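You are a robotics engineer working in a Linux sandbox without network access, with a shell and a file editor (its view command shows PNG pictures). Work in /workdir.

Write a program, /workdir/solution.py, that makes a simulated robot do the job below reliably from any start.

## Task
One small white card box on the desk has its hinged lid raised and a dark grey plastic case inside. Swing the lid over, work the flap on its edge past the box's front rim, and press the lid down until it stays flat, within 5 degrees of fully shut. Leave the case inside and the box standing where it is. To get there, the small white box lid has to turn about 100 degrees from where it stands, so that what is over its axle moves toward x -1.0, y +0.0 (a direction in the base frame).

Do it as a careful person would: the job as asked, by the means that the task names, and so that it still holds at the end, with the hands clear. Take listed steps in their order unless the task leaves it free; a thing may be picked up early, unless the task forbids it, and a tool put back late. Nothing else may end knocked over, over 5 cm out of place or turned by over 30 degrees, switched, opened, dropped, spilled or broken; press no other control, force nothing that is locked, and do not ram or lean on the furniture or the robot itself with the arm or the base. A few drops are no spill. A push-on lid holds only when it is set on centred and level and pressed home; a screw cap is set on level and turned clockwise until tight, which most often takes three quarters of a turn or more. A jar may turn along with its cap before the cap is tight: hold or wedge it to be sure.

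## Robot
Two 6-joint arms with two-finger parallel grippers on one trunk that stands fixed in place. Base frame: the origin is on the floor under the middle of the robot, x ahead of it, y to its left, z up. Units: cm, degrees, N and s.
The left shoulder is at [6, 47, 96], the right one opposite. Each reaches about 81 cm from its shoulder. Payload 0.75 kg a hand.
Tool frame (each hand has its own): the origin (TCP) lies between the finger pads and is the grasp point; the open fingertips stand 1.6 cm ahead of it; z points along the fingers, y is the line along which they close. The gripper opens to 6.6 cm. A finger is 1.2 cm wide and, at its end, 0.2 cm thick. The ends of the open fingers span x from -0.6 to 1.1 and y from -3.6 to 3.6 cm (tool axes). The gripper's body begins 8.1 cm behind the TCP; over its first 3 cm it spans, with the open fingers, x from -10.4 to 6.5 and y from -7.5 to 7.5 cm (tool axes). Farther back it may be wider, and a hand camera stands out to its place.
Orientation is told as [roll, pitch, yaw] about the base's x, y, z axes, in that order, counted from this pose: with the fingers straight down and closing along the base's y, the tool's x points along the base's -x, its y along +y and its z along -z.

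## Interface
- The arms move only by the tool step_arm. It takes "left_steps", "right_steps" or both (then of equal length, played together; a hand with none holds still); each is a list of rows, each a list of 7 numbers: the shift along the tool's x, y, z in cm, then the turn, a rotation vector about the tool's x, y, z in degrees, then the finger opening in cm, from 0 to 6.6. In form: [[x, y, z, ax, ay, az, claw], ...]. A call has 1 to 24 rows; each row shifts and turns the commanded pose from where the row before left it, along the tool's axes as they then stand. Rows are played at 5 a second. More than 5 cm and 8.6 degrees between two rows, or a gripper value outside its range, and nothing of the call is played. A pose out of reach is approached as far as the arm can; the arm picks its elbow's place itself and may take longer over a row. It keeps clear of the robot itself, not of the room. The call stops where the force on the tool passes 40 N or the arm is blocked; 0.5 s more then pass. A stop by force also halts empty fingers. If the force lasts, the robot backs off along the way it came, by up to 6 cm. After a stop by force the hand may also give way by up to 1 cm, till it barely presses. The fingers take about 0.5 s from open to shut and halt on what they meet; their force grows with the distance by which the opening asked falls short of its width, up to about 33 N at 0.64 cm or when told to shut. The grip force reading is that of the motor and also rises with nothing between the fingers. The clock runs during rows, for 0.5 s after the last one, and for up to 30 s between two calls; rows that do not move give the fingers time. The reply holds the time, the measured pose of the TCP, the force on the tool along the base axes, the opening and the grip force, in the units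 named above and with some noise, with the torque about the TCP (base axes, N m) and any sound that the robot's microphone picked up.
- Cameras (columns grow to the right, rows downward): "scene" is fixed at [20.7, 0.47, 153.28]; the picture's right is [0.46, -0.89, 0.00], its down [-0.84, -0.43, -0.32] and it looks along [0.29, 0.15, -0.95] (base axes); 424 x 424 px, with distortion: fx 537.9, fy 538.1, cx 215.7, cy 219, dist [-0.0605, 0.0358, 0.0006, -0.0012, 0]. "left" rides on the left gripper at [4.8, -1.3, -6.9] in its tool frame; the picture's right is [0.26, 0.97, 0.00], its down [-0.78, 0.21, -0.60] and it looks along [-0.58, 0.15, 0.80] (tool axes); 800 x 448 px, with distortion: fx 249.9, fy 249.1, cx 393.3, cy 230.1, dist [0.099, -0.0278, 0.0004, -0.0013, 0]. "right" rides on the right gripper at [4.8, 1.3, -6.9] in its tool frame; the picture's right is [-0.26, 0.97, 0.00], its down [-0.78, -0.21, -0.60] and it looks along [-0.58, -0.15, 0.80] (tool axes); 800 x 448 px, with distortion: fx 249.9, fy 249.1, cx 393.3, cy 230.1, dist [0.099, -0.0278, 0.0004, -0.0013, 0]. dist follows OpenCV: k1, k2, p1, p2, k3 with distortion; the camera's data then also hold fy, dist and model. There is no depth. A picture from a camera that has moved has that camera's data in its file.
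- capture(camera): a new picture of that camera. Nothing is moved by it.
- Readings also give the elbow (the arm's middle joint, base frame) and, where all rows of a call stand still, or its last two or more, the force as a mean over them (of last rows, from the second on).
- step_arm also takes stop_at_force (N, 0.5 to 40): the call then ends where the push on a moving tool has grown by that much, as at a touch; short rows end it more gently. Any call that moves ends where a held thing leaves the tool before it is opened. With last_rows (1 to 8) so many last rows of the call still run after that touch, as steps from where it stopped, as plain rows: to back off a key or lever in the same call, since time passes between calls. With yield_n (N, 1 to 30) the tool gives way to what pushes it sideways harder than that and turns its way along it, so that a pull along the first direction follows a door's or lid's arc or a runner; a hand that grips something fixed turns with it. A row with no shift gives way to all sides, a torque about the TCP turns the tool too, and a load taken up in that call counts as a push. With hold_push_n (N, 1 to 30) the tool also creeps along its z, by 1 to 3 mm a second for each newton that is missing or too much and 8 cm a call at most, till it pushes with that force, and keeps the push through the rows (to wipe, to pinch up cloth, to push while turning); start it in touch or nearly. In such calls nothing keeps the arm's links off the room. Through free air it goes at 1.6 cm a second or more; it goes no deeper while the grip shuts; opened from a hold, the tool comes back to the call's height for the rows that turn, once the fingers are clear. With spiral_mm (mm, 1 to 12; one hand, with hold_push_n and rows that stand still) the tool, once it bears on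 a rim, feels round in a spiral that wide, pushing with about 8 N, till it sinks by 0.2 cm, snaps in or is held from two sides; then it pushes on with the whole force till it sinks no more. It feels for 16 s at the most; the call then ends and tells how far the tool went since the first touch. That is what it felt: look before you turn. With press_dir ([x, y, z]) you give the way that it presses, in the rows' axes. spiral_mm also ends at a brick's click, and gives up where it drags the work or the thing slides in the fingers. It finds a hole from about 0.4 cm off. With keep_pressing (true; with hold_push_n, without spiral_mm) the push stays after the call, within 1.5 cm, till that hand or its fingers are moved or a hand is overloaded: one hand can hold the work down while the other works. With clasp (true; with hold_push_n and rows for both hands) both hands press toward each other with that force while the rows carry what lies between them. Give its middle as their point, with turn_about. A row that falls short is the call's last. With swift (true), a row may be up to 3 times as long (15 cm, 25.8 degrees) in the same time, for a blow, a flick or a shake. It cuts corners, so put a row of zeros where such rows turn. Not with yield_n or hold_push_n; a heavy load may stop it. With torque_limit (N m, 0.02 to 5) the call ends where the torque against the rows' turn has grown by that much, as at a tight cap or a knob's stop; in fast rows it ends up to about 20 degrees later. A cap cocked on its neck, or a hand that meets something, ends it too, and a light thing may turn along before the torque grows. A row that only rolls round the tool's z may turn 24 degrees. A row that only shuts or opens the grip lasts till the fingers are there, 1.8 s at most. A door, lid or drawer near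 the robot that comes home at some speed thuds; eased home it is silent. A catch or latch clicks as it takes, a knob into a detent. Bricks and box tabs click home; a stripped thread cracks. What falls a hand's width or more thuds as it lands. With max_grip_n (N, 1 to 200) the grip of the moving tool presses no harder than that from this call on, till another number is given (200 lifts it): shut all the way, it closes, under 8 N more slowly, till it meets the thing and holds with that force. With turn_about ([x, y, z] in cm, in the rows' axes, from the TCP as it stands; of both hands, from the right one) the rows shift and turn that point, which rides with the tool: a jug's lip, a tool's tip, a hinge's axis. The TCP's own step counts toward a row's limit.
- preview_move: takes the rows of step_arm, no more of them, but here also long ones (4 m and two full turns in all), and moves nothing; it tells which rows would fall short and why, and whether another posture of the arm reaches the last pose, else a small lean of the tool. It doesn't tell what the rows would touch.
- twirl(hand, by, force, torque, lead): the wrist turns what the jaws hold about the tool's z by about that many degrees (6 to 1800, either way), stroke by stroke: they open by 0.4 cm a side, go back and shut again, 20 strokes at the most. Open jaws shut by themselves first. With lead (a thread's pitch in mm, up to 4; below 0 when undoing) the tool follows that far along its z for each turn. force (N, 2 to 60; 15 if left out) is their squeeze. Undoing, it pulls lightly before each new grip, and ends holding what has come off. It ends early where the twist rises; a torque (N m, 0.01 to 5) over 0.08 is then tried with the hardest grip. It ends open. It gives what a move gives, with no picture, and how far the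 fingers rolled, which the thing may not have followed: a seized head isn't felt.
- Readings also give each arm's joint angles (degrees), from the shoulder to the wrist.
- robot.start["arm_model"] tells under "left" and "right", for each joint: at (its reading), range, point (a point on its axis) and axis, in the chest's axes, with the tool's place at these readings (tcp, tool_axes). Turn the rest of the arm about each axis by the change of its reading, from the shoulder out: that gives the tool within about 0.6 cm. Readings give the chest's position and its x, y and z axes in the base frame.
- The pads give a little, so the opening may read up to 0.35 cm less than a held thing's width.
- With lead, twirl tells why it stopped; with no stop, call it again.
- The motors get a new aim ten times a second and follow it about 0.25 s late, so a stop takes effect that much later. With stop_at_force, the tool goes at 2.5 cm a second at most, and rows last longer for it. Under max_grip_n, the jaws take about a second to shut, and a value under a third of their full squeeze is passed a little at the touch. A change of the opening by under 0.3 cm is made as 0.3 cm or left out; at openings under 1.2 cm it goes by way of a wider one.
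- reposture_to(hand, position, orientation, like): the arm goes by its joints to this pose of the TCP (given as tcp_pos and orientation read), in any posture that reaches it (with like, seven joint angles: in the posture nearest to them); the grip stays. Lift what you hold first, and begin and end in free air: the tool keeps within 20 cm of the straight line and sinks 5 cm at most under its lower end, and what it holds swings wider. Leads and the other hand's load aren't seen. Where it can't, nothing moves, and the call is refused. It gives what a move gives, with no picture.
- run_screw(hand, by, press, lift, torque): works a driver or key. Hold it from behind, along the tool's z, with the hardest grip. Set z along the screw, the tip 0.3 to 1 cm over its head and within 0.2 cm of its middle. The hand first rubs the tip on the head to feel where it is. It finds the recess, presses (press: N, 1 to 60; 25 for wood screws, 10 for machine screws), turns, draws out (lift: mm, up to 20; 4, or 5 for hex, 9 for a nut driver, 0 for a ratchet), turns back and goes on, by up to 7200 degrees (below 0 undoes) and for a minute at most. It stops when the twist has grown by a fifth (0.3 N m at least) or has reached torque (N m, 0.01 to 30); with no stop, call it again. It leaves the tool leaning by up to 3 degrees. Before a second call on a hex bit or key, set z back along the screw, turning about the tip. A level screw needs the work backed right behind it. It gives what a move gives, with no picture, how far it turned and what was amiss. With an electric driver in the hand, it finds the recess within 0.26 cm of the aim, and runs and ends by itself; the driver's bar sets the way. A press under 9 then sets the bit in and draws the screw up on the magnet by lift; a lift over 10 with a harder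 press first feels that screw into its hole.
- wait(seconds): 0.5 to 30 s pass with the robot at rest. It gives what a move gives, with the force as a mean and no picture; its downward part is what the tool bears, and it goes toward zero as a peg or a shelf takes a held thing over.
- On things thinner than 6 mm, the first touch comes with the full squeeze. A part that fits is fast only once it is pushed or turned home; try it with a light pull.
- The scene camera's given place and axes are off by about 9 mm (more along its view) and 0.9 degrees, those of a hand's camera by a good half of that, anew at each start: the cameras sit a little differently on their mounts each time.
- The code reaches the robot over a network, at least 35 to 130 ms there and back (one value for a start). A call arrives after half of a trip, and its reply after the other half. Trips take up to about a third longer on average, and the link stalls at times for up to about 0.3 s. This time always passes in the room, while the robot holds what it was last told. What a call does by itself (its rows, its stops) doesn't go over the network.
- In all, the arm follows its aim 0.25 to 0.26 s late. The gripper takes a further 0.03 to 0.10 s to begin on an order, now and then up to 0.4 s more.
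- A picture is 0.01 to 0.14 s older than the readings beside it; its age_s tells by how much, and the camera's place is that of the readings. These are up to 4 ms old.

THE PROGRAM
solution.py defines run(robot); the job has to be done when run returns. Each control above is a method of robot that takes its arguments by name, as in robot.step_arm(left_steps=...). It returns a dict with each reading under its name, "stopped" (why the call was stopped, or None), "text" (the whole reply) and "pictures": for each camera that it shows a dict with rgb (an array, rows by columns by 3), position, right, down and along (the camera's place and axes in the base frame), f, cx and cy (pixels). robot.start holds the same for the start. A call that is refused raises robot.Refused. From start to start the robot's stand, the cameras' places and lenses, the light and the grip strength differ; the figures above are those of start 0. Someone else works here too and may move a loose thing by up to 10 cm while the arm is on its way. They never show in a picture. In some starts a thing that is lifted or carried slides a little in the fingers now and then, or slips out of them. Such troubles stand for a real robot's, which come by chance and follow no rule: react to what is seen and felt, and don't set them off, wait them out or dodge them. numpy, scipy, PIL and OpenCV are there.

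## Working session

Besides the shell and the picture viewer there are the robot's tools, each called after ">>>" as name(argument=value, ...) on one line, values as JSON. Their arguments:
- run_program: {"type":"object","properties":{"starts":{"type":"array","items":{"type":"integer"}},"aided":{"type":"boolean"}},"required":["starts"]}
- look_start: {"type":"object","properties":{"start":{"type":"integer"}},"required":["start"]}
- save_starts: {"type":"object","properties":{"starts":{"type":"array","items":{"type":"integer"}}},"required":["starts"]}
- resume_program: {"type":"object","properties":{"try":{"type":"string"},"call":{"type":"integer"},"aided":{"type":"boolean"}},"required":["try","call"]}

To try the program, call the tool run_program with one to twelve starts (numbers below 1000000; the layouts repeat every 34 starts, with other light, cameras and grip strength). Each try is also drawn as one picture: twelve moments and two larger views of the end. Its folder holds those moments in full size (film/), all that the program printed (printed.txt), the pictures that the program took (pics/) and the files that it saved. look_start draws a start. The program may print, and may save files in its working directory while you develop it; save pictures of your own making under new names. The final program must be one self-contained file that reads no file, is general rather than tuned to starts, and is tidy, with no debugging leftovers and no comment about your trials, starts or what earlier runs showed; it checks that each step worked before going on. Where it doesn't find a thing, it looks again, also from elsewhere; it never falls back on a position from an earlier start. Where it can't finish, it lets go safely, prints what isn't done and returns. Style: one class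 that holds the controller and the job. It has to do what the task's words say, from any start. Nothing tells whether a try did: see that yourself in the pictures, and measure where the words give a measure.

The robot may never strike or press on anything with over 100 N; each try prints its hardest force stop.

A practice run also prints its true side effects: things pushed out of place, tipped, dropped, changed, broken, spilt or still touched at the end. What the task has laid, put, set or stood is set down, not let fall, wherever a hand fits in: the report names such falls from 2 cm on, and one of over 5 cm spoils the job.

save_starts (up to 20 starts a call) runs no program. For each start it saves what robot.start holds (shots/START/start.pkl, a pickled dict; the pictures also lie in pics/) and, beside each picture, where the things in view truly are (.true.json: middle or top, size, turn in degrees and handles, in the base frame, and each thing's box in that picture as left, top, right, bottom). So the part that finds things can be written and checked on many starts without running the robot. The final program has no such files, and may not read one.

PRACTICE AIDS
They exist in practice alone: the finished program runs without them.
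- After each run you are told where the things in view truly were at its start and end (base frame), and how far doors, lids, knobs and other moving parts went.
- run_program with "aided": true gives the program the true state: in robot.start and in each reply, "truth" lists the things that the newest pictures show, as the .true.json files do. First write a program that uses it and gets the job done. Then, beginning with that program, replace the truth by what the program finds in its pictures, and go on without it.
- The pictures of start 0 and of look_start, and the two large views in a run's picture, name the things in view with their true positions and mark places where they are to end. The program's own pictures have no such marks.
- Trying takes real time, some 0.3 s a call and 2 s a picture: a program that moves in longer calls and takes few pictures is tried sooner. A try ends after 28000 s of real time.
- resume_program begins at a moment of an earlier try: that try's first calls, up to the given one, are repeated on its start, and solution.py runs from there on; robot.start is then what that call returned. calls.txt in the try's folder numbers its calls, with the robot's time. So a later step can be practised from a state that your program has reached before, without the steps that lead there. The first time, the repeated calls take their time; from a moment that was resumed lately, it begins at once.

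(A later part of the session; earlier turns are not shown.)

View /workdir/dev/check_7140_two_goes.png

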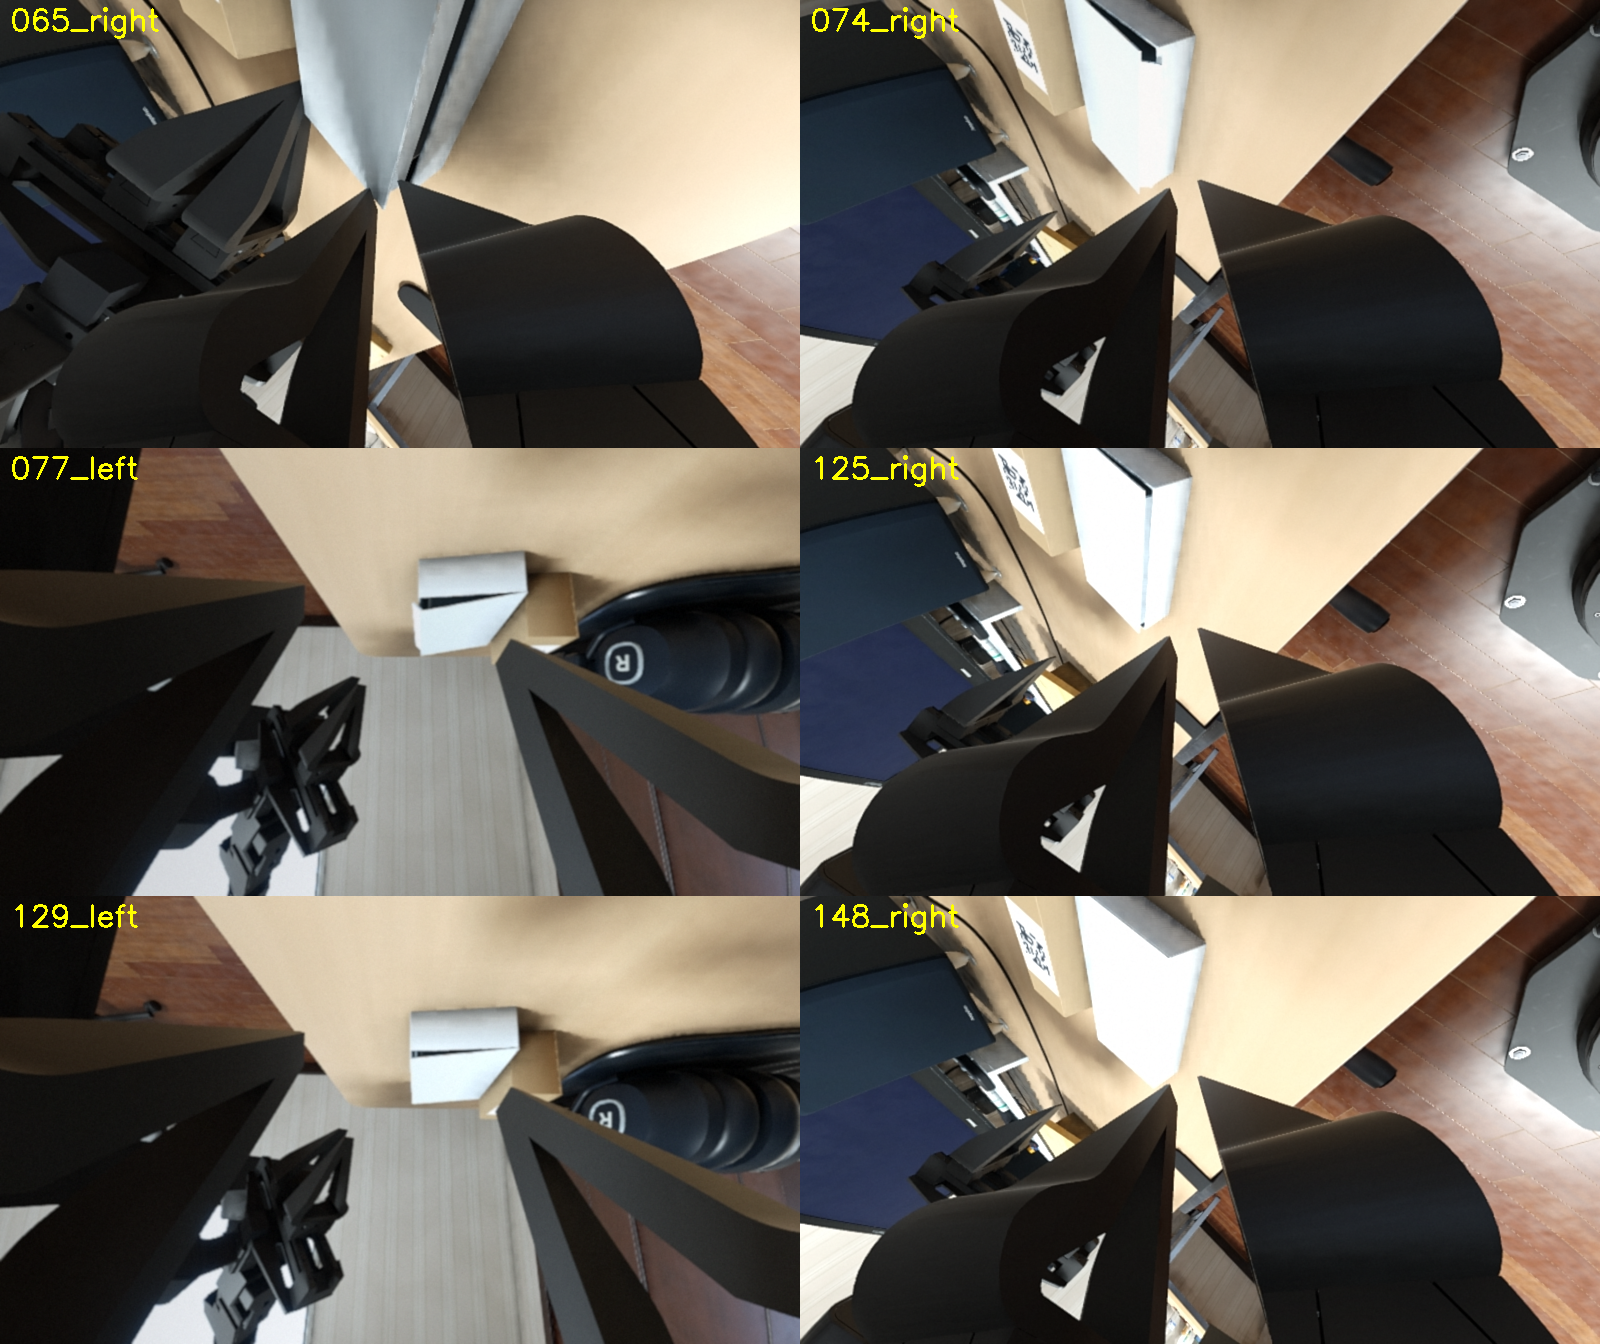

